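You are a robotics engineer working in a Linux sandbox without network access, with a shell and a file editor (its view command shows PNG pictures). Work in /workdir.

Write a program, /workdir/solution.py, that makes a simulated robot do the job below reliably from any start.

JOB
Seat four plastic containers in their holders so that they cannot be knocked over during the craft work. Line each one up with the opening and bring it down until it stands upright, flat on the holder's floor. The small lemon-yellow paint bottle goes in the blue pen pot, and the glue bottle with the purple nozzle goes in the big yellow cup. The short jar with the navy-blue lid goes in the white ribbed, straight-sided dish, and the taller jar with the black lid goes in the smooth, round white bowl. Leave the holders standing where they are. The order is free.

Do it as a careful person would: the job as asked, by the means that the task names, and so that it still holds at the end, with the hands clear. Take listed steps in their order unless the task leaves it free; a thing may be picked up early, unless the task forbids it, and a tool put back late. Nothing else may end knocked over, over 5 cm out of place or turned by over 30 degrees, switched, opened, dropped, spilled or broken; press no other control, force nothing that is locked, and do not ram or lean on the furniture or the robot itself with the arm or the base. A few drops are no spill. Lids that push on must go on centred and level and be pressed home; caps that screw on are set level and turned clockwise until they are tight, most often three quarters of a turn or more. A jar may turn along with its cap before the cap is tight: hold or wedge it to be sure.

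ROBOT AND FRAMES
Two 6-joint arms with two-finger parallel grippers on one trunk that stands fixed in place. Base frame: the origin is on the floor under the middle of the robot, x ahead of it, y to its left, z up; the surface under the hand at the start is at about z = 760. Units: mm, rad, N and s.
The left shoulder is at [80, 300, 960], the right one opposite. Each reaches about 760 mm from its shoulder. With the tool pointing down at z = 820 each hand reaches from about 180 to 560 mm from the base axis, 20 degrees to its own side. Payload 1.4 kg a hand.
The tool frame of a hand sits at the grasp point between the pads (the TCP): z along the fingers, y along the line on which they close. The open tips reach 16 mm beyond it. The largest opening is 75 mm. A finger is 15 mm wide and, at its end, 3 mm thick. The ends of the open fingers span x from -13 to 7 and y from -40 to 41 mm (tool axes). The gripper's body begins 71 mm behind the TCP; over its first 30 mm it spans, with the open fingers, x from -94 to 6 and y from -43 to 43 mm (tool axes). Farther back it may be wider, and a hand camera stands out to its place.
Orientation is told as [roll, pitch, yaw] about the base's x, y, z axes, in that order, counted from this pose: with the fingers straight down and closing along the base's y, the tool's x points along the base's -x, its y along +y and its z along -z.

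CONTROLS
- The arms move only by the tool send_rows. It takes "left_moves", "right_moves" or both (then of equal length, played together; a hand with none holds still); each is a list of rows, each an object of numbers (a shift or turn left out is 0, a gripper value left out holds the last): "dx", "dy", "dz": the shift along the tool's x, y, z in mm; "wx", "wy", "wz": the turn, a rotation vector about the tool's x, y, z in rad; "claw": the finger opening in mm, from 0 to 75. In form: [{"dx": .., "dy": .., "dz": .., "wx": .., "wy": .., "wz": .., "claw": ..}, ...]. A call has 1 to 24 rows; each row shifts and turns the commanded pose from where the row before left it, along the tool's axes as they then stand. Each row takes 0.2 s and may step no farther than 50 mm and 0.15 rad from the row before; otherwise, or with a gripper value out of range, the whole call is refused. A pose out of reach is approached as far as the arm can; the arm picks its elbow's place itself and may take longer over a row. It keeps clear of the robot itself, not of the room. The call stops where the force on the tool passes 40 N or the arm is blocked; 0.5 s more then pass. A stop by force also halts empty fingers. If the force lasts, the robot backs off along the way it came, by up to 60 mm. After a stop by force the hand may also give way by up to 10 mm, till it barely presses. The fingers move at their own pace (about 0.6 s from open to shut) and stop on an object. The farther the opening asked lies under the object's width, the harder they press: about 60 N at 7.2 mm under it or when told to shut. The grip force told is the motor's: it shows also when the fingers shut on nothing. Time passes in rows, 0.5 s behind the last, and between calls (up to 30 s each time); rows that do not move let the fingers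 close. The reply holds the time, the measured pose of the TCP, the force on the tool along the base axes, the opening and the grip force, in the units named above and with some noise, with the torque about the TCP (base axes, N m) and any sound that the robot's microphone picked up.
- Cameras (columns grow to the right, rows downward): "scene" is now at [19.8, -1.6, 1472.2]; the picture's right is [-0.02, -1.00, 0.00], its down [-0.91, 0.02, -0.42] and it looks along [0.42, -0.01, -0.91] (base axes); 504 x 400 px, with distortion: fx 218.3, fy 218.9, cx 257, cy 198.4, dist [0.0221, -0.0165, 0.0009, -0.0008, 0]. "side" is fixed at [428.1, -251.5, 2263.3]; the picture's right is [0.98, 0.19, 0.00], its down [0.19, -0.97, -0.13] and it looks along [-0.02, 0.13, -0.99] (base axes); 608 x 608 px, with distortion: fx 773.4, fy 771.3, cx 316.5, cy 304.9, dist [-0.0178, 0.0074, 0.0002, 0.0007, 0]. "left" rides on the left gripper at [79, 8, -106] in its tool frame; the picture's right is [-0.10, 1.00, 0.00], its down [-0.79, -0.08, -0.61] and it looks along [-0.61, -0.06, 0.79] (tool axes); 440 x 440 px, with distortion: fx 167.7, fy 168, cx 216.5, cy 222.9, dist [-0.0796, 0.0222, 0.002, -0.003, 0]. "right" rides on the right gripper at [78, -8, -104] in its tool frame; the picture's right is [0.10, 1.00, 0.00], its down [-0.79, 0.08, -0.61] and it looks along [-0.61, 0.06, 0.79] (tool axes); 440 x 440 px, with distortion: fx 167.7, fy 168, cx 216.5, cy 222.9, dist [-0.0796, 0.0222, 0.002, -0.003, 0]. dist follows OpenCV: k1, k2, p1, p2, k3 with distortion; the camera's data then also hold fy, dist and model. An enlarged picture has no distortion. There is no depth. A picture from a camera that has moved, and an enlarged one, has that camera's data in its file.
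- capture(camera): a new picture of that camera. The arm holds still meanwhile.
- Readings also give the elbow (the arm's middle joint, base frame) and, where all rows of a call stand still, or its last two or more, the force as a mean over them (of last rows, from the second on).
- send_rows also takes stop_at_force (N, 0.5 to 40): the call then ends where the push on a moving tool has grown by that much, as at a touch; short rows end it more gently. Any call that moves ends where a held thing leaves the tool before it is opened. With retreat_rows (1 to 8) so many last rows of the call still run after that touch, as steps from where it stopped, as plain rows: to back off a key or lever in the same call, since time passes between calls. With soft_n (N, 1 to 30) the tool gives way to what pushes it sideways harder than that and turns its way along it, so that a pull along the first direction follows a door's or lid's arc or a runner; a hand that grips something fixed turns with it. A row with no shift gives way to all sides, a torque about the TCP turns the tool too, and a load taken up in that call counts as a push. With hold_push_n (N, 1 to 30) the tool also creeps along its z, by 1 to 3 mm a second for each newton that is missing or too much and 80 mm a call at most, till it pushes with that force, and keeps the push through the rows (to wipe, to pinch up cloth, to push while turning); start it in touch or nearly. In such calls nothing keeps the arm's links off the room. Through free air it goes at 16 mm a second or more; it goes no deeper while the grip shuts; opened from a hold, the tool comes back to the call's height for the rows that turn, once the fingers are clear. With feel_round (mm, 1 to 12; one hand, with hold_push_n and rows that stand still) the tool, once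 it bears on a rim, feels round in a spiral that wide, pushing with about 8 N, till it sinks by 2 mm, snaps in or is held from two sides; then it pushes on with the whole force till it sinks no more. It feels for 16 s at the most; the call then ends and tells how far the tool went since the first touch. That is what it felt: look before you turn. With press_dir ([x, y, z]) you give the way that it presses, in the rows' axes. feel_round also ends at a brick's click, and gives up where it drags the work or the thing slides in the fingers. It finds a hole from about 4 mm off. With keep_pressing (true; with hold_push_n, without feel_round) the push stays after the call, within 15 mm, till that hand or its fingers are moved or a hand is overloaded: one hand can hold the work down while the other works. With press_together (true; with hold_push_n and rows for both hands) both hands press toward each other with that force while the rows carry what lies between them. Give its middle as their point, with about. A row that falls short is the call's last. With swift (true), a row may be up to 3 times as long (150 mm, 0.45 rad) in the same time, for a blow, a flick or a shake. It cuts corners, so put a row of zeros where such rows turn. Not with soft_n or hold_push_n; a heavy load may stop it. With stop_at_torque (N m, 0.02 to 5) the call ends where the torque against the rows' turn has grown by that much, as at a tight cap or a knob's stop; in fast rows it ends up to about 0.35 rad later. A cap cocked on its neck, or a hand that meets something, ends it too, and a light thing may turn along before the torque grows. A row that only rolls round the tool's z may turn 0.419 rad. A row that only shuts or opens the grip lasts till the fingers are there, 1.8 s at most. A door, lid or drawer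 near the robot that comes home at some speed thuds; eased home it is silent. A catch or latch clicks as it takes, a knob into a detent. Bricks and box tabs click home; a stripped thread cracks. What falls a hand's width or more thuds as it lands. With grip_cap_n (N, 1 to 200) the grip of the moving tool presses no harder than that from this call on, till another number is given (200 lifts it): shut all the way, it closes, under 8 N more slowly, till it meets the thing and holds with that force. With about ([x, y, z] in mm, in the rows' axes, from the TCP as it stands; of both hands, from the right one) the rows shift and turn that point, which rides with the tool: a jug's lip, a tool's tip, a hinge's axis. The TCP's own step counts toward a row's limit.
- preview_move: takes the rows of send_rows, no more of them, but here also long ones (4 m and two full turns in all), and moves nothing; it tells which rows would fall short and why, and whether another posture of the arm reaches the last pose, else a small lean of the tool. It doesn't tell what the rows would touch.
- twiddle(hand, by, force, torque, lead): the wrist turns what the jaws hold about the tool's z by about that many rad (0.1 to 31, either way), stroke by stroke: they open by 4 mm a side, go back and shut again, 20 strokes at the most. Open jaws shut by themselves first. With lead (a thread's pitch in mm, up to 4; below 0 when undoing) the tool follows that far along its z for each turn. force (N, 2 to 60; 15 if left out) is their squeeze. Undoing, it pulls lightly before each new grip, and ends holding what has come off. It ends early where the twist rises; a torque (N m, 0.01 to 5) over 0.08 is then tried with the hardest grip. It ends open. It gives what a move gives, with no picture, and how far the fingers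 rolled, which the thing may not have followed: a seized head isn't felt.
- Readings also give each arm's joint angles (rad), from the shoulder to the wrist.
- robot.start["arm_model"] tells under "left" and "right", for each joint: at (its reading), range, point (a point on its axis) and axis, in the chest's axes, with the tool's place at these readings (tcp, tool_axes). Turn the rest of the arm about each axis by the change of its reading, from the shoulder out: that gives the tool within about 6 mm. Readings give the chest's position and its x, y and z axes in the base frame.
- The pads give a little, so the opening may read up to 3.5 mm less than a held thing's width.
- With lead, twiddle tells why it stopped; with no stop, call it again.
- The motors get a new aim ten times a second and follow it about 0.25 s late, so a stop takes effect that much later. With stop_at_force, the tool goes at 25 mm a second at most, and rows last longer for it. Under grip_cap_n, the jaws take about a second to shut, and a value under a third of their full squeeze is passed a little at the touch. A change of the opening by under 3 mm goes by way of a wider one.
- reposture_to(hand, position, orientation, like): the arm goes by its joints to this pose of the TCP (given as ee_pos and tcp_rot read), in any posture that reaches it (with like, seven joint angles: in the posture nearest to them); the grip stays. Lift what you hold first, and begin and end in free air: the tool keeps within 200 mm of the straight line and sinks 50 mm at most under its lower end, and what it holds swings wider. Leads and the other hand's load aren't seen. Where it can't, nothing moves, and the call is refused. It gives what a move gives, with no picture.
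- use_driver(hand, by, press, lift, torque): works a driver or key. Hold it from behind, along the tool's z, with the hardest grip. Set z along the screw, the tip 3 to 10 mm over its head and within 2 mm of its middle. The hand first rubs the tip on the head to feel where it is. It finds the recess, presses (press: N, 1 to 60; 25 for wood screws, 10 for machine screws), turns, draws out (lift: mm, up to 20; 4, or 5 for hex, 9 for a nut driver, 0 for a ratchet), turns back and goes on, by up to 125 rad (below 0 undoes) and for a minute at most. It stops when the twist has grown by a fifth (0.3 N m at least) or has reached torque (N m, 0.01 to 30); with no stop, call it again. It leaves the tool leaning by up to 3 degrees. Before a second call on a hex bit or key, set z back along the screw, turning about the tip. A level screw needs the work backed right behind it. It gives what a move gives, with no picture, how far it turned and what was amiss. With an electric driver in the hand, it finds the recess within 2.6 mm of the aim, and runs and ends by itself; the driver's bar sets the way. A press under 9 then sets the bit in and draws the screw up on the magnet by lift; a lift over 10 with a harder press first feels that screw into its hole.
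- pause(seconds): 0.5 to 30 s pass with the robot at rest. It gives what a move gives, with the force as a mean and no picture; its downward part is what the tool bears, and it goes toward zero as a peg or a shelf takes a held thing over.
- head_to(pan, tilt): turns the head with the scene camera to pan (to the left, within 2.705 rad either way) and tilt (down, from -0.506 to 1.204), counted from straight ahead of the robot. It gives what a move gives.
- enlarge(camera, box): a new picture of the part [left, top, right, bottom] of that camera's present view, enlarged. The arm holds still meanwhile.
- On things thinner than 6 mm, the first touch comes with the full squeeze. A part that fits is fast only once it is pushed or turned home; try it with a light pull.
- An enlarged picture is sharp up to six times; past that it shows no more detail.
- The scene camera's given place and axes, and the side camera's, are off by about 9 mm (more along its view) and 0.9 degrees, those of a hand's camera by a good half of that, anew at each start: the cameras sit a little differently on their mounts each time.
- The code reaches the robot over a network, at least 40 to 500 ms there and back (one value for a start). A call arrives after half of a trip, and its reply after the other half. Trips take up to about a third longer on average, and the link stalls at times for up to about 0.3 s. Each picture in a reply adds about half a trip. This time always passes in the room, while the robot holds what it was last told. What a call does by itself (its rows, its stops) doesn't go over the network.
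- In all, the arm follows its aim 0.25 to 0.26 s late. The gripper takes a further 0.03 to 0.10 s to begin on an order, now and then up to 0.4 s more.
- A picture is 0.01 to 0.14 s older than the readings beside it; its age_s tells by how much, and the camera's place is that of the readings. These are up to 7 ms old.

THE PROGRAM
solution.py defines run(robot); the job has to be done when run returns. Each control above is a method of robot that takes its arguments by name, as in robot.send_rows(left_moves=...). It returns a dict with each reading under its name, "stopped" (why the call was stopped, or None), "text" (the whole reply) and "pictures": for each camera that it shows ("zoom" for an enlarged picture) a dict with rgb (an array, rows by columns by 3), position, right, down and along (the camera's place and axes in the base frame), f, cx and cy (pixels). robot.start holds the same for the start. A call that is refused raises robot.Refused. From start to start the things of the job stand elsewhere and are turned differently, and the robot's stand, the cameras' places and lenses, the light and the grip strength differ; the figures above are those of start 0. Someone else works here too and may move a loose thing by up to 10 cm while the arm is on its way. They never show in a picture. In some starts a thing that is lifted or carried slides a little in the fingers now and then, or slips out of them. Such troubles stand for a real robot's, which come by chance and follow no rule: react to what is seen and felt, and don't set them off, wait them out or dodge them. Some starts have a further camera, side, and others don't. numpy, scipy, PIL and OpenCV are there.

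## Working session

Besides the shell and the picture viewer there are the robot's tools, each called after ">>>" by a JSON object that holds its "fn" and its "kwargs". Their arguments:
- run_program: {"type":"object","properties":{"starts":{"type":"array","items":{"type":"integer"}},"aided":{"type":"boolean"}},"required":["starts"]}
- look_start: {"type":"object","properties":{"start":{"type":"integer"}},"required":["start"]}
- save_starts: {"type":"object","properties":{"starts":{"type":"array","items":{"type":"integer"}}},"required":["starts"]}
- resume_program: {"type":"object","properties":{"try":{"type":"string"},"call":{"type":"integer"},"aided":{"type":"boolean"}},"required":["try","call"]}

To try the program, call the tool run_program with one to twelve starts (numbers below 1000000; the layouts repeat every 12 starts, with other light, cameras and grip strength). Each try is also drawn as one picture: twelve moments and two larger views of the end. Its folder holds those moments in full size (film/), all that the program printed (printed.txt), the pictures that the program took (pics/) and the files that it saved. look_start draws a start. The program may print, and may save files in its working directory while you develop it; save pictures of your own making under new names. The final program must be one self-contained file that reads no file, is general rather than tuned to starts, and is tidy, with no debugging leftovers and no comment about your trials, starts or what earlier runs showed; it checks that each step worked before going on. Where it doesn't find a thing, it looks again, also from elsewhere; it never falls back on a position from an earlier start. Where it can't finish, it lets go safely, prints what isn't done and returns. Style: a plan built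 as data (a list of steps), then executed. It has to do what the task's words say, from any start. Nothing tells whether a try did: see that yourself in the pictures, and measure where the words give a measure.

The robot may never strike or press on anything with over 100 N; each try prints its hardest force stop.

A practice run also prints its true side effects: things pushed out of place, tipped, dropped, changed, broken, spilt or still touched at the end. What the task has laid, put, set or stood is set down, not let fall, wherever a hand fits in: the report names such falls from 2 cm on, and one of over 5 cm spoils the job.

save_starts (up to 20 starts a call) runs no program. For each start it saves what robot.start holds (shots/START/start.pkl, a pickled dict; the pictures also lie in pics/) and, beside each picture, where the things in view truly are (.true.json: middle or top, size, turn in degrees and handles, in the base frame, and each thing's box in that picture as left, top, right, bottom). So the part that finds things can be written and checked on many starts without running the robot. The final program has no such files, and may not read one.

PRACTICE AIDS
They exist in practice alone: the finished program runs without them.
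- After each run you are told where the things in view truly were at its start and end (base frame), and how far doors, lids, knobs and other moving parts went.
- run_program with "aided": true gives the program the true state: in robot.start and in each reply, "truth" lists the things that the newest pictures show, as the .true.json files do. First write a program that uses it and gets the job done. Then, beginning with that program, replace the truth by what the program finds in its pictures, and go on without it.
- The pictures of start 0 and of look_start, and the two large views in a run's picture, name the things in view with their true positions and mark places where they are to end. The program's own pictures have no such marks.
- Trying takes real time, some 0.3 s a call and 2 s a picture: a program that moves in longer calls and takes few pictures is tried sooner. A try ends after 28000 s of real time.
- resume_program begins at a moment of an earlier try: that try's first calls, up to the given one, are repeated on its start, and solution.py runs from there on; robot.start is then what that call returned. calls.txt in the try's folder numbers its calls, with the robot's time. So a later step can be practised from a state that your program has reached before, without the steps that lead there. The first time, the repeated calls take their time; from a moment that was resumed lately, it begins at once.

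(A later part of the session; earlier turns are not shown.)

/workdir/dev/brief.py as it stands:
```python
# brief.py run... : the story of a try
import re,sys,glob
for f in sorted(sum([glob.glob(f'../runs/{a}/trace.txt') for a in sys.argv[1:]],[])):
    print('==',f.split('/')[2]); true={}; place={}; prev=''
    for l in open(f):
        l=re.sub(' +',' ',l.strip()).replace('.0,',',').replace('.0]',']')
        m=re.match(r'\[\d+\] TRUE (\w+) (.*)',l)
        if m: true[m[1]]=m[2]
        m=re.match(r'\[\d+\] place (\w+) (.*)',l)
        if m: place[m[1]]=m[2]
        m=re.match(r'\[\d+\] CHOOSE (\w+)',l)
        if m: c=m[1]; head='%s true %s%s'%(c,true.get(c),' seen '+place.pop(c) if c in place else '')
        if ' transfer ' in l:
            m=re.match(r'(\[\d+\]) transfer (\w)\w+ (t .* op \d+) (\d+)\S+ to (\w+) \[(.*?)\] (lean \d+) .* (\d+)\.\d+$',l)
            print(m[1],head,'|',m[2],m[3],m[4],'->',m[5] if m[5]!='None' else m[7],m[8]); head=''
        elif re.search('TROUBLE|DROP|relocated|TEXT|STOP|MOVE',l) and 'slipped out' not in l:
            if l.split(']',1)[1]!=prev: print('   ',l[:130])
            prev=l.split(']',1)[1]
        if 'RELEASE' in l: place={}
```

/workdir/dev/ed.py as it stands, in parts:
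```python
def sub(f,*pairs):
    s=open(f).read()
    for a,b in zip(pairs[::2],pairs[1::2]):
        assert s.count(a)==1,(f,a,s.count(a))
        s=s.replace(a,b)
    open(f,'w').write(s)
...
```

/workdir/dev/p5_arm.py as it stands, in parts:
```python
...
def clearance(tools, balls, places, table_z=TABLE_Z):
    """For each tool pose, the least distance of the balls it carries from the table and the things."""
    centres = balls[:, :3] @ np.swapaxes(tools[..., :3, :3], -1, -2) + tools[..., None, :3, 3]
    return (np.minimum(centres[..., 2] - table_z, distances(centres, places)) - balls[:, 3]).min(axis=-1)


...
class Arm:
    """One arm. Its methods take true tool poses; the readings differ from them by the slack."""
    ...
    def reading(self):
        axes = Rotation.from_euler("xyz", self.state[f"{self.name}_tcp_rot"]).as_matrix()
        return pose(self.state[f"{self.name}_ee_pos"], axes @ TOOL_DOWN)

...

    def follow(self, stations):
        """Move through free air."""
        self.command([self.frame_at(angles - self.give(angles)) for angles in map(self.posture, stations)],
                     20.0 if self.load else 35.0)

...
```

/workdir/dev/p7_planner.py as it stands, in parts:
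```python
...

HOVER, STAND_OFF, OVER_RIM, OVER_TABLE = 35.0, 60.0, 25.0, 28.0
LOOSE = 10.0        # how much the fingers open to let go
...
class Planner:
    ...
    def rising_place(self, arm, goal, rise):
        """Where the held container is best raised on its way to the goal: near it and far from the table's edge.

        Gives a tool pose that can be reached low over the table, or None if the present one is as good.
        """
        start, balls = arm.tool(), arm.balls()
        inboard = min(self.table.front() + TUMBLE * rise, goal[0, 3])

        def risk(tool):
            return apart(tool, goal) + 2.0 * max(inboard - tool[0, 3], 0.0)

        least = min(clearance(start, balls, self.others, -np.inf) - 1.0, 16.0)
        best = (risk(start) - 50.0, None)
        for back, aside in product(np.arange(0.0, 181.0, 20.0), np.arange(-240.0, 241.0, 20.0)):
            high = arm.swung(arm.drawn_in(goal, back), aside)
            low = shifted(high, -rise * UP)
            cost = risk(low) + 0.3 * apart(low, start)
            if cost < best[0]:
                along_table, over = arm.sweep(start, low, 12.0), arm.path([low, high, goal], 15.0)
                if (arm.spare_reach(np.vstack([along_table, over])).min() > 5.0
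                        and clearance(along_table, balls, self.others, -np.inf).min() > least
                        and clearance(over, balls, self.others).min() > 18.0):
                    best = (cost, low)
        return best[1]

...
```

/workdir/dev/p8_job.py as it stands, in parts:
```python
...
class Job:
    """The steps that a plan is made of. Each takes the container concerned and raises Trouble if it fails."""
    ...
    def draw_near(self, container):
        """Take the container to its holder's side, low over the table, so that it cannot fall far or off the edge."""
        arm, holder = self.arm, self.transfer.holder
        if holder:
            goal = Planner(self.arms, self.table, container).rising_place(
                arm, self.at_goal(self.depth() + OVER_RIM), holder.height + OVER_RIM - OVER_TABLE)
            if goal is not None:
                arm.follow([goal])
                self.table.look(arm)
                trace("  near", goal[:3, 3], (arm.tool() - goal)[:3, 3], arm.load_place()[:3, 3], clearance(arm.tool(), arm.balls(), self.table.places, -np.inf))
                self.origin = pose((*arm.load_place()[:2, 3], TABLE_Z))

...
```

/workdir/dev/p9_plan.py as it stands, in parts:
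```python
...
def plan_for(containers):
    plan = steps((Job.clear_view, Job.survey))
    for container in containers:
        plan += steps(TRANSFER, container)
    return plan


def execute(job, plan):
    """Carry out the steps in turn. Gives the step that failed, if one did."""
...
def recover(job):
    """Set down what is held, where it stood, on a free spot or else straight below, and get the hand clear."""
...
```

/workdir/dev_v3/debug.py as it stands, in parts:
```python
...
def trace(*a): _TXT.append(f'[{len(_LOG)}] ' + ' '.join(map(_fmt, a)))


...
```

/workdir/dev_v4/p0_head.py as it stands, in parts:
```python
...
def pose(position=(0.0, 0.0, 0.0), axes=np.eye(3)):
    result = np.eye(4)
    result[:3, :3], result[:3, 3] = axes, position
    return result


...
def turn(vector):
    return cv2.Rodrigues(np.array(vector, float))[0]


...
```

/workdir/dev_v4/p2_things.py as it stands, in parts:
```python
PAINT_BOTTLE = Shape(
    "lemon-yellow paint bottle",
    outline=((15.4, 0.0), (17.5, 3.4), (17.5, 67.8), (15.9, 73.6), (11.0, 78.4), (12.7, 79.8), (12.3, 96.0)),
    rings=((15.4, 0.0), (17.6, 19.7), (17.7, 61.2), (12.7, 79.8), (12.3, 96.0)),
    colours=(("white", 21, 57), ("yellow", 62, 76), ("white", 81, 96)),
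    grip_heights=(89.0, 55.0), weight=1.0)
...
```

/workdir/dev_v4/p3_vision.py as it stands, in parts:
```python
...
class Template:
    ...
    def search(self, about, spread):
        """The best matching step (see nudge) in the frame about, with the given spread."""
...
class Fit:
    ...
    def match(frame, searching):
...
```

```bash
cd /workdir/dev && cat p3_vision.py; cat replay.py
```

```text
# ---------------------------------------------------------------- pictures

def ramp(values, zero, one):
    return np.clip((values - zero) / (one - zero), 0.0, 1.0)


def sample(image, pixels):
    """The image's values at a two-dimensional array of pixel positions."""
    return cv2.remap(image, pixels.astype(np.float32), None, cv2.INTER_LINEAR)


def camera_pose(shot):
    axes = np.array([shot["right"], shot["down"], shot["along"]]).T
    return pose(shot["position"], Rotation.from_matrix(axes).as_matrix())


class Picture:
    """An undistorted picture with its maps of edges and colours."""
    WAYS = 8
    COLOURS = ("yellow", "blue", "purple", "navy", "black", "white")

    def __init__(self, shot):
        self.f, self.centre = shot["f"], np.array([shot["cx"], shot["cy"]])
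        self.camera = camera_pose(shot)
        self.rgb = self.balanced(cv2.GaussianBlur(shot["rgb"].astype(np.float32), (0, 0), 0.8))
        self.slope_x = cv2.Sobel(self.rgb, -1, 1, 0, scale=1 / 8)
        self.slope_y = cv2.Sobel(self.rgb, -1, 0, 1, scale=1 / 8)
        self.grain = 0.008 + 2.5 * float(np.percentile(np.linalg.norm(self.slope_x, axis=2), 30))
        self.free = np.zeros(self.rgb.shape[:2], np.uint8)
        self.free[3:-3, 3:-3] = 1
        self.maps = {}

    @staticmethod
    def balanced(rgb):
        """The picture scaled so that the white table reads one in each channel."""
        pixels = rgb[::4, ::4].reshape(-1, 3) + 1.0
        white = np.ones(3, np.float32)
        for tint in (0.3, 0.12):
            relative = pixels / white
            pale = pixels[relative.min(axis=1) > (1 - tint) * relative.max(axis=1)]
            if len(pale):
                brightness = pale.sum(axis=1)
                white = np.median(pale[brightness >= np.median(brightness)], axis=0)
        return rgb / white

    def project(self, points):
        return self.centre + self.f * points[..., :2] / np.maximum(points[..., 2:], 1.0)

    def index(self, points):
        """The rows and columns of points given in the camera's frame."""
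        pixels = np.rint(self.project(points)).astype(int)
        rows, columns = self.free.shape
        return np.clip(pixels[..., 1], 0, rows - 1), np.clip(pixels[..., 0], 0, columns - 1)

    def shows(self, points):
        return (self.free[self.index(points)] > 0) & (points[..., 2] > 30.0)

    def normals(self, points, directions):
        tangents = unit(self.project(points + 0.1 * directions) - self.project(points))
        return tangents[:, ::-1] * [-1.0, 1.0]

    @staticmethod
    def contrast(slope_x, slope_y, normal_x, normal_y):
        """The strength of an edge with the given normal."""
        across = np.linalg.norm(slope_x * normal_x + slope_y * normal_y, axis=-1)
        lengthwise = np.linalg.norm(slope_y * normal_x - slope_x * normal_y, axis=-1)
        return across, np.maximum(across - 1.5 * lengthwise, 0.0)

    def belief(self, contrast):
        return contrast ** 2 / (contrast ** 2 + self.grain ** 2)

    def colour_maps(self):
        red, green, blue = np.moveaxis(cv2.GaussianBlur(self.rgb, (0, 0), 1.0) + 0.02, -1, 0)
        most = np.maximum(np.maximum(red, green), blue)
        tint = 1 - np.minimum(np.minimum(red, green), blue) / most
        return [ramp(blue / green, 0.72, 0.55) * ramp(green / red, 0.55, 0.68) * ramp(green / red, 1.2, 1.05),
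                ramp(red / blue, 0.86, 0.74) * ramp(green / red, 1.1, 1.24),
                ramp(green / blue, 0.75, 0.62) * ramp(green / red, 0.95, 0.82),
                ramp(green / blue, 0.95, 0.83) * ramp(abs(green / red - 1.1), 0.35, 0.2) * ramp(red, 0.6, 0.45),
                ramp(most, 0.5, 0.36) * ramp(tint, 0.3, 0.18),
                ramp(most, 0.28, 0.42) * ramp(tint, 0.26, 0.16)]

    def evidence(self, blur):
        """A stack of maps: one for each way that an edge may run, then one for each colour."""
        if not self.maps:
            angles = np.arange(self.WAYS, dtype=np.float32) * np.pi / self.WAYS
            edges = [self.belief(self.contrast(self.slope_x, self.slope_y, np.cos(a), np.sin(a))[1])
                     for a in angles]
            self.maps[0] = np.array(edges + self.colour_maps(), np.float32) * self.free
        if blur not in self.maps:
            disc = cv2.getStructuringElement(cv2.MORPH_ELLIPSE, (blur | 1, blur | 1))
            layers = [cv2.dilate(layer, disc) for layer in self.maps[0][:self.WAYS]]
            clutter = cv2.GaussianBlur(np.mean(layers, axis=0), (0, 0), 2 + blur)
            layers = [layer - 0.6 * clutter for layer in layers] + list(self.maps[0][self.WAYS:])
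            self.maps[blur] = np.array([cv2.GaussianBlur(layer, (0, 0), blur / 2) * self.free
                                        for layer in layers])
        return self.maps[blur]

    def colour(self, name, blur):
        return self.evidence(blur)[self.WAYS + self.COLOURS.index(name)]

    def nearest_edges(self, pixels, normals, reach):
        """How far along each normal the likeliest edge lies, and how clear it is."""
        steps = np.arange(-reach - 0.5, reach + 0.75, 0.5)
        line = pixels[:, None] + normals[:, None] * steps[:, None]
        beside = (normals[:, ::-1] * [-1.5, 1.5])[:, None]
        slopes = [sum(sample(slope, line + side * beside) for side in (-1, 0, 1)) / 3
                  for slope in (self.slope_x, self.slope_y)]
        strength, contrast = self.contrast(*slopes, normals[:, :1, None], normals[:, 1:, None])
        before, here, after = strength[:, :-2], strength[:, 1:-1], strength[:, 2:]
        clear = self.belief(contrast[:, 1:-1]) * (here >= before) * (here > after)
        merit = clear * here ** 0.3 * np.exp(-(steps[1:-1] / reach) ** 2)
        best = np.arange(len(pixels)), merit.argmax(axis=1)
        bend = np.maximum(2 * here[best] - before[best] - after[best], 1e-6)
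        fraction = np.clip((after[best] - before[best]) / (2 * bend), -0.5, 0.5)
        return steps[1:-1][best[1]] + 0.5 * fraction, clear[best]


# ---------------------------------------------------------------- fitting outlines
# A scene is a dict of shapes with their poses in a camera's frame.

FAINT, FOUND, CERTAIN = 0.34, 0.42, 0.52    # shares of a thing's outline that show
EDGE_WEIGHT = 0.15      # low, because neighbouring edge points err together


def in_sight(picture, scene, shape, points, whole=False):
    """Which points of a shape are not behind another shape and, unless whole, in the picture."""
    points = apply(scene[shape], points)
    seen = picture.shows(points) | whole
    for other, frame in scene.items():
        if other is not shape and seen.any():
            back = inverse(frame)
            seen[seen] = ~other.hides(apply(back, points[seen]), back[:3, 3], margin=1.5)
    return seen


def visible_edges(picture, scene, shape, pixels_apart, whole=False):
    eye = inverse(scene[shape])[:3, 3]
    spacing = pixels_apart * np.linalg.norm(eye - shape.middle) / picture.f
    points, directions = shape.edges(eye, max(spacing, 1.0))
    seen = in_sight(picture, scene, shape, points, whole)
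    return points[seen], directions[seen]


class Template:
    """What some shapes of a scene should look like: points, each with its map and weight."""

    def __init__(self, picture, scene, shapes, whole=False, colouring=0.15):
        self.picture = picture
        points, layers, weights = [np.zeros((0, 3))], [np.zeros(0, int)], [np.zeros(0)]
        for shape in shapes:
            frame = scene[shape]
            edge, directions = visible_edges(picture, scene, shape, 5, whole)
            edge = apply(frame, edge)
            normals = picture.normals(edge, directions @ frame[:3, :3].T)
            ways = np.rint(np.arctan2(normals[:, 1], normals[:, 0]) * picture.WAYS / np.pi)
            points.append(edge)
            layers.append(ways.astype(int) % picture.WAYS)
            weights.append(np.ones(len(edge)))
            for colour, low, high in shape.colours:
                patch = shape.patch(inverse(frame)[:3, 3], low, high)[::2]
                patch = patch[in_sight(picture, scene, shape, patch, whole)]
                share = colouring * (0.3 if colour == "white" else 0.7) / len(shape.colours)
                points.append(apply(frame, patch))
                layers.append(np.full(len(patch), picture.WAYS + picture.COLOURS.index(colour)))
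                weights.append(np.full(len(patch), share * len(edge) / max(len(patch), 10)))
        self.points, self.layers = np.vstack(points).astype(np.float32), np.concatenate(layers)
        self.weights = np.concatenate(weights) / (np.concatenate(weights).sum() + 10.0)

    def scores(self, moves, blur):
        """How well the template matches after each move (poses in the camera's frame)."""
        moves = moves.astype(np.float32)
        points = self.points @ moves[:, :3, :3].transpose(0, 2, 1) + moves[:, None, :3, 3]
        return self.picture.evidence(blur)[(self.layers, *self.picture.index(points))] @ self.weights

    def search(self, about, spread):
        """The best matching step (see nudge) in the frame about, with the given spread."""
        random = np.random.default_rng(0)
        steps = random.normal(size=(2000, 6)) * random.uniform(0.2, 1.4, (2000, 1))
        for blur, jitter in ((16, 0.35), (8, 0.25), (8, 0.15), (4, 0.1), (4, 0.06), (2, 0.03), (2, 0.0)):
            moves = poses(steps[:, :3] * spread[:3], Rotation.from_rotvec(steps[:, 3:] * spread[3:]))
            scores = self.scores(about @ moves @ inverse(about), blur) - 0.002 * np.sum(steps ** 2, axis=1)
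            best = steps[np.argsort(-scores)[:30]]
            scatter = random.normal(size=(600, 6)) * random.uniform(0.2, 1.4, (600, 1))
            steps = np.vstack([best, np.tile(best, (20, 1)) + jitter * scatter])
        return steps[0] * spread


@dataclass
class Fit:
    values: np.ndarray      # the fitted parameters
    support: dict           # for each shape in view, the share of its outline that was found
    counts: dict            # and the number of its edge points in view


def fit(picture, scene_of, spread, start=None, shapes=None):
    """Adjust the parameters of scene_of, expected within spread of zero, to the picture's edges."""
    free = spread > 0.0
    scales = np.diag(spread)[free]
    values = np.zeros(len(scales)) if start is None else start[free] / spread[free]
    for reach in (6, 4, 3, 2, 2):
        scene = scene_of(values @ scales)
        varied = [scene_of(values @ scales + step) for step in 0.001 * scales]
        found = {}
        for shape in scene if shapes is None else shapes:
            frame = scene[shape]
            points, directions = visible_edges(picture, scene, shape, 3)
            if len(points) >= 15:
                pixels = picture.project(apply(frame, points))
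                normals = picture.normals(apply(frame, points), directions @ frame[:3, :3].T)
                moved = np.array([picture.project(apply(other[shape], points)) for other in varied])
                rates = np.sum((moved - pixels) * normals, axis=-1).T / 0.001
                found[shape] = (rates, *picture.nearest_edges(pixels, normals, reach))
        if not found:
            return Fit(values @ scales, {}, {})
        rates, offsets, clear = (np.concatenate(part) for part in zip(*found.values()))
        step = np.zeros(len(scales))
        for _ in range(6):
            misses = (offsets - rates @ step) / (0.6 * reach)
            weighted = EDGE_WEIGHT * rates.T * clear / (1 + misses ** 2) ** 2
            stiffness = weighted @ rates + np.eye(len(scales))
            step = np.linalg.solve(stiffness, weighted @ offsets - values)
        values = values + step
    support = {shape: float(np.mean(clear * np.exp(-(offsets - rates @ step) ** 2 / 2)))
               for shape, (rates, offsets, clear) in found.items()}
    return Fit(values @ scales, support, {shape: len(parts[0]) for shape, parts in found.items()})


def track(picture, scene, shape, about, spread, guesses=()):
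    """The pose of a thing that may have shifted by about spread in the frame about, or None.

    The guesses are tried if it matches badly. Unless it matches clearly better elsewhere, it has stayed.
    """
    def match(frame, searching):
        def scene_of(step):
            return {**scene, shape: about @ nudge(step) @ inverse(about) @ frame}

        start = Template(picture, scene_of(np.zeros(6)), [shape]).search(about, spread) if searching else None
        result = fit(picture, scene_of, spread if searching else spread / 6, start, [shape])
        trace("  track", "search" if searching else "stay", result.values[:3], np.degrees(result.values[3:]), result.support, result.counts)
        return result.support.get(shape, 0.0), result.counts.get(shape, 1), scene_of(result.values)[shape]

    merit, count, best = match(scene[shape], False)
    if count < 25:
        return scene[shape]
    for guess in (scene[shape], *guesses):
        support, count, frame = match(guess, True)
        if support - 0.1 - 8 / count > merit:
            merit, best = support - 0.1 - 8 / count, frame
            trace("  slid", shape, merit)
        if merit > CERTAIN:
            break
    return best if merit > FAINT else None


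# replay.py run last_call [-v] : run the present code on the logged replies
from tools import *
class End(Exception): pass
class Mock:
    Refused=End
    def __init__(s,run,last): s.start,s.L,_=load(run); s.i=0; s.last=last
    def __getattr__(s,n):
        def call(**k):
            if any('claw' in r and 'dx' in r for a,v in s.L[s.i][1].items() if 'moves' in a for r in v): s.i+=1
            if s.i>=s.last or s.L[s.i][0]!=n: print('replay ends at',s.i,n); raise SystemExit
            s.i+=1; return s.L[s.i-1][2]
        return call
JOBS=[]; _init=Job.__init__
def init(self,robot): _init(self,robot); JOBS.append(self)
Job.__init__=init
_route=Arm.route
def DIAG(arm,g,places):
    try: return _route(arm,g,places)
    except Trouble:
        s=arm.tool(); print('  ROUTE gaps',clearance(np.array([s,g]),arm.balls(),places),'reach',arm.spare_reach(np.array([s,g])),s[:3,3],np.degrees(arm.posture(s)),g[:3,3],np.degrees(arm.posture(g)))
        for w in list(arm.ways(s,g))[-25::3]:
            fr=arm.path([s]+w,15.); ga=clearance(fr,arm.balls(),places); r=arm.spare_reach(fr)
            print(w[2][:3,3],'g%.0f@%d r%.0f@%d/%d'%(ga.min(),ga.argmin(),r.min(),r.argmin(),len(r)),np.degrees(arm.posture(fr[r.argmin()])))
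        raise
Arm.route=DIAG
if __name__=='__main__':
    M=Mock(sys.argv[1],int(sys.argv[2])); run(M)
```

```bash
cd /workdir/dev && cat > grey.py <<'E'
import re,glob,sys,numpy as np
rows=[]
for f in sorted(sum([glob.glob(f'../runs/{a}/trace.txt') for a in sys.argv[1:]],[])):
    L=[re.sub(' +',' ',l.strip()) for l in open(f)]; step=''
    for i,l in enumerate(L):
        m=re.match(r'\[\d+\] ([A-Z_]+) ',l)
        if m and m[1] not in('TRUE','STOP','TEXT','TROUBLE'): step=m[1]
        if ' track stay' in l and ' track search' in L[i+1]:
            a=re.search(r'(\w+)=([\d.]+) \w+=(\d+)',l); b=re.search(r'search (\[.*\]) (\[.*\]) (\w+)=([\d.]+) \w+=(\d+)',L[i+1])
            if a and b: rows.append((f.split('/')[2],l.split(']')[0][1:],step,a[1],float(a[2]),float(b[4]),int(a[3]),int(b[5]),b[1],b[2]))
print(len(rows))
for s in ('glu','pnt','tjar','sjar'):
    d=np.array([r[5]-r[4] for r in rows if r[3]==s]); print(s,len(d),np.histogram(d,[-1,0,.02,.04,.06,.08,.1,.13,.2,1])[0])
for r in rows:
    d=r[5]-r[4]
    if 0.03+6/r[7]<d<0.1+8/r[7]: print(*r)
E
python3 grey.py '015*' '019*' '020*' '023*' '024*' '028*' '033*' | cut -c1-130 | head -90
```

```text
415
glu 87 [ 7 41 13 11  4  3  3  3  2]
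pnt 188 [ 6 99 37 14  7  5  9  3  8]
tjar 69 [ 7 51  6  2  1  0  0  0  2]
sjar 71 [ 6 14 16 11  6  5  5  7  1]
019_start0 59 LIFT pnt 0.6 0.72 183 182 [-0.5 -1.5 1.1] [-0.3 0. 0.5]
019_start0 61 CARRY pnt 0.73 0.82 185 184 [ 0.5 -1.5 -1.1] [-0.6 -0.2 0.8]
019_start0 63 CARRY pnt 0.72 0.8 186 184 [ 0.5 -1.4 -1. ] [-0.7 -0.3 0.8]
019_start0 65 LOWER pnt 0.71 0.8 163 162 [ 0.1 -1.1 -0.3] [-0.6 0.3 0.7]
019_start0 127 LIFT sjar 0.58 0.68 153 154 [-1.4 0.6 3.8] [-0.3 -1.9 0.1]
019_start0 143 INSPECT sjar 0.62 0.69 159 159 [ 0. 1.4 -1. ] [ 0.3 0.6 -0. ]
023_start1200 23 CARRY glu 0.77 0.83 257 253 [ 1.6 -0.3 -0.9] [ 0.8 -0.5 1.3]
023_start1200 30 LOWER glu 0.72 0.84 140 139 [1.9 0. 1.4] [1.9 0.6 2. ]
023_start1200 36 LOWER glu 0.75 0.84 120 119 [-0.2 0.1 0.7] [ 1.6 -0.3 2.1]
023_start1200 39 INSPECT glu 0.72 0.8 159 159 [-1.5 -2.2 0.4] [-1.6 1.3 -0.2]
023_start1200 134 LIFT sjar 0.57 0.65 152 150 [-2.8 0.1 3.9] [ 0.2 -0.4 -0.1]
023_start1200 136 CARRY sjar 0.64 0.72 151 150 [-2.2 0. 2.4] [ 0.1 0.1 -0.1]
023_start1200 142 LOWER sjar 0.74 0.85 109 109 [ 2.2 0.5 -2. ] [-0.1 1. 0. ]
023_start22 61 LIFT pnt 0.59 0.71 191 189 [ 0.8 -1.6 -2.9] [ 0. -2. 0.3]
023_start22 63 CARRY pnt 0.68 0.75 191 188 [ 0.3 -1.2 -0.7] [-0.5 -0.2 0.7]
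023_start22 131 LIFT sjar 0.58 0.66 156 158 [-3.4 0.5 2.9] [-0.4 -0.7 0.2]
023_start22 137 LOWER sjar 0.72 0.82 110 111 [1.7 0.1 0.6] [-0.1 3.7 0.1]
023_start22 142 LOWER sjar 0.69 0.79 97 97 [1.2 0.2 0.8] [-0.1 3.2 0.1]
023_start2402 20 LIFT glu 0.59 0.65 251 243 [-0.7 1.1 1.1] [ 1.3 -5.1 0.6]
023_start2402 169 LOWER sjar 0.75 0.86 105 104 [ 2.3 0.5 -1.4] [-0.2 1.9 0. ]
023_start42 129 CARRY sjar 0.57 0.67 165 162 [ 0.3 -0. -4.6] [-0.3 -1.3 0.3]
023_start42 134 LOWER sjar 0.65 0.82 109 105 [ 4.9 -0.2 -4.5] [-0.2 -0.3 0.3]
023_start42 140 LOWER sjar 0.79 0.89 96 91 [ 7.3 0.3 -6.8] [-0.2 -0.2 0. ]
024_start11 263 LOWER sjar 0.7 0.85 121 124 [ 0.3 -0.1 2.3] [-0.2 3.9 0.1]
024_start11 268 LOWER sjar 0.73 0.82 109 110 [0.2 0. 1.8] [-0. 3. 0.]
024_start3 115 LIFT pnt 0.62 0.74 192 189 [-0.6 -1.7 0.4] [-0.3 -0.3 0.6]
024_start3 117 CARRY pnt 0.69 0.8 191 188 [ 0.6 -1.6 -1.4] [-0.7 -0.4 0.9]
024_start3 119 CARRY pnt 0.7 0.81 191 189 [ 0.6 -1.5 -1.1] [-0.7 -0.2 0.9]
024_start3 121 LOWER pnt 0.69 0.81 167 166 [ 0.5 -1.4 -0.9] [-0.7 -0.2 0.9]
024_start3 123 LOWER pnt 0.65 0.83 49 46 [ 0.8 -0.8 -2. ] [0.1 1.3 0.1]
028_start51 106 LIFT pnt 0.63 0.71 200 198 [-1.1 1.3 0. ] [ 0.2 -0.9 -0.4]
028_start53 20 LIFT pnt 0.65 0.78 191 189 [ 0.9 -1.5 -2.1] [-0.3 -1.1 0.5]
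028_start53 106 LIFT pnt 0.66 0.79 190 187 [-0.4 -1.6 -0.4] [-0.6 -0.7 0.7]
028_start53 110 CARRY pnt 0.71 0.78 190 187 [-0.6 -1. 1.1] [-0.7 0.7 0.6]
028_start54 171 LIFT pnt 0.66 0.73 187 189 [-0.4 -0.9 -3.5] [-0.4 -1.4 0.5]
033_start0 162 INSPECT tjar 0.66 0.73 215 214 [-0.1 -0.1 -1.7] [-0.3 -0.2 -0. ]
033_start11 24 CARRY glu 0.69 0.82 256 258 [ 1.7 -0.5 -0.1] [-2.2 1.7 -3.3]
033_start11 26 CARRY glu 0.7 0.8 256 258 [ 0.7 -0.4 -0.8] [-2.3 1.7 -3.3]
033_start11 28 LOWER glu 0.69 0.75 218 215 [ 0.1 -0.2 0. ] [-1.5 0.3 -1.7]
033_start11 32 LOWER glu 0.74 0.82 139 138 [ 0.5 -0.4 -0.6] [-1.6 1.5 -2.6]
033_start11 35 LOWER glu 0.75 0.84 139 137 [ 0.5 -0.3 -0.8] [-1.7 1.4 -2.5]
033_start11 38 LOWER glu 0.77 0.85 141 140 [ 0.6 -0.4 -0.9] [-1.6 1.2 -2.3]
033_start11 44 LOWER glu 0.75 0.86 115 114 [ 0.7 -0.3 -1. ] [-1.7 1.5 -2.2]
033_start11 183 LIFT sjar 0.62 0.69 163 163 [-2.6 0.2 3.4] [-0.2 -0.4 0.1]
033_start5 29 LOWER glu 0.64 0.7 248 215 [ 0.5 -0. -0.6] [0.8 1.5 0.5]
033_start5 144 LIFT sjar 0.57 0.64 170 170 [-2.1 -0.1 3.4] [-0.1 -1.1 0.1]
033_start5 166 LIFT sjar 0.5 0.64 171 169 [-2.1 0.6 3.1] [-0.2 -1. -0. ]
033_start5 168 CARRY sjar 0.59 0.66 171 170 [-1.2 0.7 1.8] [-0.1 0.1 -0.1]
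033_start5 174 LOWER sjar 0.63 0.78 127 123 [ 2.2 0.7 -3.2] [ 0. 0.3 -0.2]
033_start5 205 LIFT pnt 0.6 0.67 222 224 [0.4 1.2 1.1] [-0.1 -0.8 -0.8]
033_start5 209 CARRY pnt 0.59 0.65 223 227 [-0.1 1. 0.9] [ 0.1 0.8 -1.3]
```

```bash
cd /workdir/dev && python3 - <<'E'
from ed import *
sub('p3_vision.py',
'''        if support - 0.1 - 8 / count > merit:
            merit, best = support - 0.1 - 8 / count, frame
''','''        margin = min(18 / count, 0.1 + 8 / count)
        if support - margin > merit:
            merit, best = support - margin, frame
''')
sub('p5_arm.py','def follow(self, stations):','def follow(self, stations, pace=1.0):','20.0 if self.load else 35.0)','pace * (20.0 if self.load else 35.0))')
sub('p7_planner.py','25.0, 28.0','25.0, 17.0','and clearance(over, balls, self.others).min() > 18.0','and clearance(over, balls, self.others, -np.inf).min() > 18.0')
sub('p8_job.py','arm.follow([goal])','arm.follow([goal], pace=0.5)')
E
sh mk.sh; python3 pl.py 0 12 normal | sed 's/  */ /g; s/ | /\n      /g' | grep -c "None"; cat > fall2.py <<'E'


# ---- practice only: let the bottle go once while it is high, then let the program cope
_send1, _TODO = Arm.send, []
_carry = Job.carry


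def _fall_send(self, rows, aim, **options):
    if self.load in _TODO and not options and aim[2, 3] - self.aim[2, 3] > 70:
        _TODO.remove(self.load)
        k = int(np.random.default_rng().uniform(0.35, 0.8) * len(rows))
        rows = rows[:k + 2]
        rows[k] = {**rows[k], 'claw': float(min(75, self.held_at + 14))}
        aim = self.aim
        for r in rows: aim = aim @ pose([r[c] for c in ('dx', 'dy', 'dz')], turn([r[c] for c in ('wx', 'wy', 'wz')]))
        trace('      DROP', self.load, k, aim[:3, 3])
        self.state = self.robot.send_rows(**{self.name + '_moves': rows})
        return _send1(self, [{'claw': 0.0}, {}], self.reading() if self.state['stopped'] else aim)
    return _send1(self, rows, aim, **options)


Arm.send = _fall_send
_WHICH = [PAINT_BOTTLE]


def _run(robot):
    job = Job(robot)
    _TODO.extend(_WHICH)
    for _ in range(8):
        left = [c for c in _WHICH if c not in job.seated]
        if not left: break
        if execute(job, plan_for(left)): recover(job)
    print('seated', [c.name for c in job.seated])
E
sh mk.sh fall2.py
```

```text
13
```

>>> {"fn": "run_program", "kwargs": {"starts": [0,4,5,7,9,11,6], "aided": true}}

```text
start 0: the program ran to its end; ended at 215 s after 113 calls; force stops 0; side effects: none; picture: runs/034_start0/film.png
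truly, at the start (base frame, mm): paint bottle middle [423.0, 22.0, 806.0], turned 131.0 degrees; pen pot middle [552.0, -121.0, 809.0], turned 76.0 degrees; blue paint jar middle [430.0, 130.0, 788.0], turned -90.0 degrees; mixing dish middle [549.0, 76.0, 783.0], turned 47.0 degrees; glue bottle middle [390.0, -71.0, 847.0], turned 177.0 degrees; yellow cup middle [514.0, -398.0, 835.0], turned 78.0 degrees; black paint jar middle [408.0, 361.0, 804.0], turned -92.0 degrees; bead bowl middle [575.0, 293.0, 785.0], turned -85.0 degrees; black paint lid middle [408.0, 361.0, 845.0], turned -92.0 degrees; blue paint lid middle [430.0, 130.0, 813.0], turned -90.0 degrees; bottle cap middle [423.0, 22.0, 848.0], turned 131.0 degrees; small wooden heart middle [679.0, 410.0, 763.0], turned -80.0 degrees; pine plaque middle [730.0, 270.0, 766.0], turned -90.0 degrees; wooden star middle [743.0, 476.0, 763.0], turned -70.0 degrees; fine brush middle [749.0, 141.0, 764.0], turned -2.0 degrees; slatted wooden heart middle [829.0, -218.0, 764.0], turned 154.0 degrees
truly, at the end (base frame, mm): paint bottle middle [558.0, -118.0, 810.0], turned -2.0 degrees; pen pot middle [552.0, -121.0, 809.0], turned 76.0 degrees; blue paint jar middle [430.0, 130.0, 788.0], turned -90.0 degrees; mixing dish middle [549.0, 76.0, 783.0], turned 47.0 degrees; glue bottle middle [390.0, -71.0, 847.0], turned 177.0 degrees; yellow cup middle [514.0, -398.0, 835.0], turned 78.0 degrees; black paint jar middle [408.0, 361.0, 804.0], turned -92.0 degrees; bead bowl middle [575.0, 293.0, 785.0], turned -85.0 degrees; black paint lid middle [408.0, 361.0, 845.0], turned -92.0 degrees
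carry: the lemon-yellow paint bottle slipped out of the fingers
seated ['lemon-yellow paint bottle']

start 4: the program ran to its end; ended at 102 s after 56 calls; force stops 0; side effects: lemon bottle tipped; picture: runs/034_start4/film.png
truly, at the start (base frame, mm): paint bottle middle [451.0, -109.0, 806.0], turned 32.0 degrees; pen pot middle [545.0, -131.0, 809.0], turned -64.0 degrees; blue paint jar middle [430.0, 80.0, 788.0], turned -90.0 degrees; mixing dish middle [538.0, 21.0, 783.0], turned -162.0 degrees; glue bottle middle [407.0, -208.0, 847.0], turned -38.0 degrees; yellow cup middle [475.0, -350.0, 835.0], turned -84.0 degrees; black paint jar middle [438.0, 199.0, 804.0], turned 9.0 degrees; bead bowl middle [566.0, 275.0, 785.0], turned -73.0 degrees; black paint lid middle [438.0, 199.0, 845.0], turned 9.0 degrees; blue paint lid middle [430.0, 80.0, 813.0], turned -90.0 degrees; bottle cap middle [451.0, -109.0, 848.0], turned 32.0 degrees; small wooden heart middle [679.0, 360.0, 763.0], turned -80.0 degrees; pine plaque middle [730.0, 220.0, 766.0], turned -90.0 degrees; wooden star middle [743.0, 426.0, 763.0], turned -70.0 degrees; fine brush middle [749.0, 91.0, 764.0], turned -2.0 degrees; wooden tag middle [810.0, 370.0, 763.0], turned -102.0 degrees
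truly, at the end (base frame, mm): paint bottle middle [465.0, -169.0, 777.0], turned -16.0 degrees; pen pot middle [545.0, -131.0, 809.0], turned -64.0 degrees; blue paint jar middle [430.0, 80.0, 788.0], turned -90.0 degrees; mixing dish middle [538.0, 21.0, 783.0], turned -162.0 degrees; glue bottle middle [407.0, -208.0, 847.0], turned -39.0 degrees; yellow cup middle [475.0, -350.0, 835.0], turned -84.0 degrees; black paint jar middle [438.0, 199.0, 804.0], turned 9.0 degrees; bead bowl middle [566.0, 275.0, 785.0], turned -73.0 degrees
carry: the lemon-yellow paint bottle slipped out of the fingers
choose: no hand has the room and the reach to move the lemon-yellow paint bottle
choose: no hand has the room and the reach to move the lemon-yellow paint bottle
choose: no hand has the room and the reach to move the lemon-yellow paint bottle
choose: no hand has the room and the reach to move the lemon-yellow paint bottle
choose: no hand has the room and the reach to move the lemon-yellow paint bottle
choose: no hand has the room and the reach to move the lemon-yellow paint bottle
choose: no hand has the room and the reach to move the lemon-yellow paint bottle
seated []

start 5: the program ran to its end; ended at 148 s after 71 calls; force stops 0; side effects: none; picture: runs/034_start5/film.png
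truly, at the start (base frame, mm): paint bottle middle [399.0, -18.0, 806.0], turned -168.0 degrees; pen pot middle [529.0, -35.0, 809.0], turned 70.0 degrees; blue paint jar middle [430.0, 130.0, 788.0], turned -90.0 degrees; mixing dish middle [562.0, 111.0, 783.0], turned -118.0 degrees; glue bottle middle [386.0, -239.0, 847.0], turned -89.0 degrees; yellow cup middle [475.0, -354.0, 835.0], turned -177.0 degrees; black paint jar middle [445.0, 328.0, 804.0], turned -141.0 degrees; bead bowl middle [568.0, 299.0, 785.0], turned 4.0 degrees; black paint lid middle [445.0, 328.0, 845.0], turned -141.0 degrees; blue paint lid middle [430.0, 130.0, 813.0], turned -90.0 degrees; bottle cap middle [399.0, -18.0, 848.0], turned -168.0 degrees; small wooden heart middle [679.0, 410.0, 763.0], turned -80.0 degrees; pine plaque middle [730.0, 270.0, 766.0], turned -90.0 degrees; wooden star middle [743.0, 476.0, 763.0], turned -70.0 degrees; fine brush middle [749.0, 141.0, 764.0], turned -2.0 degrees; wooden tag middle [810.0, 420.0, 763.0], turned -102.0 degrees
truly, at the end (base frame, mm): paint bottle middle [534.0, -39.0, 810.0], turned -171.0 degrees; pen pot middle [529.0, -35.0, 809.0], turned 70.0 degrees; blue paint jar middle [430.0, 130.0, 788.0], turned -90.0 degrees; mixing dish middle [562.0, 111.0, 783.0], turned -118.0 degrees; glue bottle middle [386.0, -239.0, 847.0], turned -89.0 degrees; yellow cup middle [475.0, -354.0, 835.0], turned -177.0 degrees; black paint jar middle [445.0, 328.0, 804.0], turned -141.0 degrees; bead bowl middle [568.0, 299.0, 785.0], turned 4.0 degrees; black paint lid middle [445.0, 328.0, 845.0], turned -141.0 degrees
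carry: the lemon-yellow paint bottle slipped out of the fingers
seated ['lemon-yellow paint bottle']

start 7: the program ran to its end; ended at 223 s after 117 calls; force stops 0; side effects: none; picture: runs/034_start7/film.png
truly, at the start (base frame, mm): paint bottle middle [439.0, 24.0, 806.0], turned -50.0 degrees; pen pot middle [522.0, -175.0, 809.0], turned 173.0 degrees; blue paint jar middle [430.0, 130.0, 788.0], turned -90.0 degrees; mixing dish middle [570.0, 113.0, 783.0], turned -44.0 degrees; glue bottle middle [413.0, -216.0, 847.0], turned -176.0 degrees; yellow cup middle [515.0, -359.0, 835.0], turned -44.0 degrees; black paint jar middle [416.0, 317.0, 804.0], turned 64.0 degrees; bead bowl middle [601.0, 273.0, 785.0], turned 98.0 degrees; black paint lid middle [416.0, 317.0, 845.0], turned 64.0 degrees; blue paint lid middle [430.0, 130.0, 813.0], turned -90.0 degrees; bottle cap middle [439.0, 24.0, 848.0], turned -51.0 degrees; small wooden heart middle [679.0, 410.0, 763.0], turned -80.0 degrees; pine plaque middle [730.0, 270.0, 766.0], turned -90.0 degrees; wooden star middle [743.0, 476.0, 763.0], turned -70.0 degrees; fine brush middle [749.0, 141.0, 764.0], turned -2.0 degrees; slatted wooden heart middle [829.0, -218.0, 764.0], turned 154.0 degrees
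truly, at the end (base frame, mm): paint bottle middle [526.0, -175.0, 810.0], turned 42.0 degrees; pen pot middle [522.0, -175.0, 809.0], turned 173.0 degrees; blue paint jar middle [430.0, 130.0, 788.0], turned -90.0 degrees; mixing dish middle [570.0, 113.0, 783.0], turned -44.0 degrees; glue bottle middle [413.0, -216.0, 847.0], turned -176.0 degrees; yellow cup middle [515.0, -359.0, 835.0], turned -44.0 degrees; black paint jar middle [416.0, 317.0, 804.0], turned 64.0 degrees; bead bowl middle [601.0, 273.0, 785.0], turned 98.0 degrees; black paint lid middle [416.0, 317.0, 845.0], turned 64.0 degrees
carry: the lemon-yellow paint bottle slipped out of the fingers
seated ['lemon-yellow paint bottle']

start 9: the program ran to its end; ended at 438 s after 223 calls; force stops 0; side effects: lemon bottle tipped; picture: runs/034_start9/film.png
truly, at the start (base frame, mm): paint bottle middle [454.0, 39.0, 806.0], turned 167.0 degrees; pen pot middle [503.0, -84.0, 809.0], turned -159.0 degrees; blue paint jar middle [430.0, 180.0, 788.0], turned -90.0 degrees; mixing dish middle [561.0, 43.0, 783.0], turned 91.0 degrees; glue bottle middle [497.0, -193.0, 847.0], turned 52.0 degrees; yellow cup middle [514.0, -344.0, 835.0], turned -111.0 degrees; black paint jar middle [440.0, 444.0, 804.0], turned 134.0 degrees; bead bowl middle [444.0, 302.0, 785.0], turned 101.0 degrees; blue paint lid middle [430.0, 180.0, 813.0], turned -90.0 degrees; black paint lid middle [440.0, 444.0, 845.0], turned 134.0 degrees; bottle cap middle [454.0, 39.0, 848.0], turned 167.0 degrees; small wooden heart middle [679.0, 460.0, 763.0], turned -80.0 degrees; pine plaque middle [730.0, 320.0, 766.0], turned -90.0 degrees; fine brush middle [749.0, 191.0, 764.0], turned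 -2.0 degrees; wooden star middle [743.0, 526.0, 763.0], turned -70.0 degrees; wide brush middle [760.0, 146.0, 765.0], turned 2.0 degrees
truly, at the end (base frame, mm): paint bottle middle [157.0, 333.0, 17.0], turned 19.0 degrees; pen pot middle [503.0, -84.0, 809.0], turned -159.0 degrees; blue paint jar middle [430.0, 180.0, 788.0], turned -90.0 degrees; mixing dish middle [561.0, 43.0, 783.0], turned 91.0 degrees; glue bottle middle [497.0, -193.0, 847.0], turned 52.0 degrees; yellow cup middle [514.0, -344.0, 835.0], turned -111.0 degrees; black paint jar middle [440.0, 444.0, 804.0], turned 134.0 degrees; bead bowl middle [444.0, 302.0, 785.0], turned 101.0 degrees; black paint lid middle [440.0, 444.0, 845.0], turned 134.0 degrees
carry: the lemon-yellow paint bottle slipped out of the fingers
find: the lemon-yellow paint bottle was not found
find: the lemon-yellow paint bottle was not found
find: the lemon-yellow paint bottle was not found
find: the lemon-yellow paint bottle was not found
find: the lemon-yellow paint bottle was not found
find: the lemon-yellow paint bottle was not found
find: the lemon-yellow paint bottle was not found
seated []

start 11: the program ran to its end; ended at 288 s after 144 calls; force stops 0; side effects: none; picture: runs/034_start11/film.png
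truly, at the start (base frame, mm): paint bottle middle [393.0, -36.0, 806.0], turned 156.0 degrees; pen pot middle [535.0, -67.0, 809.0], turned -29.0 degrees; blue paint jar middle [430.0, 130.0, 788.0], turned -90.0 degrees; mixing dish middle [544.0, 56.0, 783.0], turned -70.0 degrees; glue bottle middle [403.0, -256.0, 847.0], turned -31.0 degrees; yellow cup middle [537.0, -286.0, 835.0], turned -173.0 degrees; black paint jar middle [427.0, 382.0, 804.0], turned 3.0 degrees; bead bowl middle [603.0, 286.0, 785.0], turned -96.0 degrees; black paint lid middle [427.0, 382.0, 845.0], turned 3.0 degrees; blue paint lid middle [430.0, 130.0, 813.0], turned -90.0 degrees; bottle cap middle [393.0, -36.0, 848.0], turned 156.0 degrees; small wooden heart middle [679.0, 410.0, 763.0], turned -80.0 degrees; pine plaque middle [730.0, 270.0, 766.0], turned -90.0 degrees; wooden star middle [743.0, 476.0, 763.0], turned -70.0 degrees; fine brush middle [749.0, 141.0, 764.0], turned -2.0 degrees; wooden tag middle [810.0, 420.0, 763.0], turned -102.0 degrees
truly, at the end (base frame, mm): paint bottle middle [540.0, -62.0, 810.0], turned -93.0 degrees; pen pot middle [538.0, -63.0, 809.0], turned -22.0 degrees; blue paint jar middle [430.0, 130.0, 788.0], turned -90.0 degrees; mixing dish middle [544.0, 56.0, 783.0], turned -70.0 degrees; glue bottle middle [403.0, -256.0, 847.0], turned -31.0 degrees; yellow cup middle [537.0, -286.0, 835.0], turned -173.0 degrees; black paint jar middle [427.0, 382.0, 804.0], turned 3.0 degrees; bead bowl middle [603.0, 286.0, 785.0], turned -96.0 degrees; black paint lid middle [427.0, 382.0, 845.0], turned 3.0 degrees
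carry: the lemon-yellow paint bottle slipped out of the fingers
seated ['lemon-yellow paint bottle']

start 6: the program ran to its end; ended at 211 s after 108 calls; force stops 0; side effects: none; picture: runs/034_start6/film.png
truly, at the start (base frame, mm): paint bottle middle [427.0, 44.0, 806.0], turned 130.0 degrees; pen pot middle [600.0, -157.0, 809.0], turned -52.0 degrees; blue paint jar middle [480.0, 130.0, 788.0], turned -90.0 degrees; mixing dish middle [623.0, 125.0, 783.0], turned -76.0 degrees; glue bottle middle [468.0, -115.0, 847.0], turned -45.0 degrees; yellow cup middle [530.0, -317.0, 835.0], turned -18.0 degrees; black paint jar middle [442.0, 307.0, 804.0], turned 46.0 degrees; bead bowl middle [603.0, 360.0, 785.0], turned 51.0 degrees; black paint lid middle [442.0, 307.0, 845.0], turned 46.0 degrees; blue paint lid middle [480.0, 130.0, 813.0], turned -90.0 degrees; bottle cap middle [427.0, 44.0, 848.0], turned 130.0 degrees; small wooden heart middle [729.0, 410.0, 763.0], turned -80.0 degrees; pine plaque middle [780.0, 270.0, 766.0], turned -90.0 degrees; wooden star middle [793.0, 476.0, 763.0], turned -70.0 degrees
truly, at the end (base frame, mm): paint bottle middle [608.0, -156.0, 810.0], turned -149.0 degrees; pen pot middle [600.0, -157.0, 809.0], turned -52.0 degrees; blue paint jar middle [480.0, 130.0, 788.0], turned -90.0 degrees; mixing dish middle [623.0, 125.0, 783.0], turned -76.0 degrees; glue bottle middle [468.0, -115.0, 847.0], turned -45.0 degrees; yellow cup middle [530.0, -317.0, 835.0], turned -18.0 degrees; black paint jar middle [442.0, 307.0, 804.0], turned 46.0 degrees; bead bowl middle [603.0, 360.0, 785.0], turned 51.0 degrees; black paint lid middle [442.0, 307.0, 845.0], turned 46.0 degrees
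carry: the lemon-yellow paint bottle slipped out of the fingers
seated ['lemon-yellow paint bottle']
```

```bash
cd /workdir/dev; python3 brief.py '034_*' | cut -c1-200;  grep -h "  near" ../runs/034_*/trace.txt | sed 's/  */ /g'
```

```text
== 034_start0
[8] pnt true None | r t 30 h 89 op 75 53 -> pot 61
    [27] DROP pnt 4 [490.3 -63.7 978.9]
[37] pnt true [438, -109, 777] 91 165.00 seen [ 433.7 -115.2 777.5] lean 90 dir -103 | r t 60 h 89 op 75 867 -> lean 0 1050
[76] pnt true [432, -180, 806] 0 | r t 40 h 89 op 75 1 -> pot 2
== 034_start11
[8] pnt true None | r t 35 h 89 op 75 1 -> pot 2
    [22] DROP pnt 6 [ 517.7 -129.3 972. ]
    [23] TEXT heard: thud
[32] pnt true [600, -140, 777] 91 -50.00 seen [ 613.4 -141.8 777.5] lean 90 dir 40 | r t 130 h 55 op 47 3564 -> lean 90 5510
[70] pnt true [393, -34, 777] 91 26.00 seen [403.3 -38.5 777.5] lean 90 dir 117 | l t -50 h 89 op 75 227 -> lean 0 972
[106] pnt true [433, -43, 806] 0 | r t 35 h 89 op 75 3 -> pot 6
== 034_start4
[8] pnt true None | r t 35 h 89 op 75 25 -> pot 44
    [22] DROP pnt 6 [517. -84.4 988.2]
    [23] TEXT heard: thud
    [32] TROUBLE no hand has the room and the reach to move the lemon-yellow paint bottle
== 034_start5
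[8] pnt true None | r t 40 h 89 op 75 2 -> pot 3
    [24] DROP pnt 6 [502.7 12.1 993.2]
    [25] TEXT heard: thud
[35] pnt true [485, 37, 806] 0 | l t 45 h 89 op 75 10 -> pot 20
== 034_start6
[8] pnt true None | r t 40 h 89 op 75 1 -> pot 3
    [22] DROP pnt 10 [ 584.4 -120.3 981.9]
    [23] TEXT heard: thud
[32] pnt true [499, -53, 777] 91 45.00 seen [489.6 -43.6 777.5] lean 90 dir 133 | l t -50 h 89 op 75 251 -> lean 0 1090
[69] pnt true [463, 29, 806] 0 | r t 40 h 89 op 75 1 -> pot 3
== 034_start7
[8] pnt true None | r t 40 h 89 op 75 2 -> pot 45
    [27] DROP pnt 5 [ 505.9 -112.5 979. ]
[37] pnt true [386, -81, 777] 91 -92.00 seen [380.1 -84.6 777.5] lean 90 dir 178 | r t -50 h 89 op 75 314 -> lean 0 1103
[78] pnt true [412, -99, 806] 0 | r t 40 h 89 op 75 4 -> pot 37
== 034_start9
[8] pnt true None | r t 35 h 89 op 75 1 -> pot 2
    [20] DROP pnt 4 [464. 25. 983.3]
    [22] TEXT heard: thud, thud
    [41] relocated pnt None
    [55] TROUBLE the lemon-yellow paint bottle was not found
    [69] relocated pnt None
    [83] TROUBLE the lemon-yellow paint bottle was not found
    [97] relocated pnt None
    [107] relocated pnt [ 664.8 -348.6 760. ]
    [109] relocated pnt None
    [111] TROUBLE the lemon-yellow paint bottle was not found
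    [125] relocated tjar [426.7 441.3 760. ]
    [125] relocated pnt None
    [139] TROUBLE the lemon-yellow paint bottle was not found
    [153] relocated tjar [430.1 442.1 760. ]
    [153] relocated pnt None
    [167] TROUBLE the lemon-yellow paint bottle was not found
    [181] relocated pnt None
    [195] TROUBLE the lemon-yellow paint bottle was not found
    [209] relocated pnt None
    [223] TROUBLE the lemon-yellow paint bottle was not found
[27] near [475.2 -67.9 872.1] [2.3 0.9 4.4] [480.9 -66.9 781.4] 27.46
[90] near [ 547. -212.7 869.7] [2.1 0.5 5.6] [ 554.5 -210.9 782.6] 26.19
[22] near [ 504.5 -152.2 869.5] [ 1.1 -2.5 3.5] [ 510.6 -152.3 780.5] 26.25
[120] near [486.2 -9.8 873.3] [-1. 0.7 3.3] [491.6 -3. 780.5] 19.20
[22] near [502.8 -79.2 870. ] [ 1.9 -2.9 4.9] [510.8 -83.1 782. ] 20.60
[24] near [486.4 47.3 870.5] [-2. 4.8 7.6] [489.4 55.1 784.5] 27.17
[22] near [515.4 -25.5 869.2] [0.5 2. 5. ] [520.4 -19.9 781.9] 17.76
[83] near [515.4 -27.1 869.9] [1.3 2.1 5.5] [521.1 -21.2 782.6] 17.98
[27] near [480.9 -99.6 869.3] [ 0.8 6.8 -0.8] [486.3 -92.4 776.5] 29.24
[95] near [ 487.1 -101.8 870.4] [-0.9 1.2 4.2] [ 492.9 -100.2 781. ] 23.99
```

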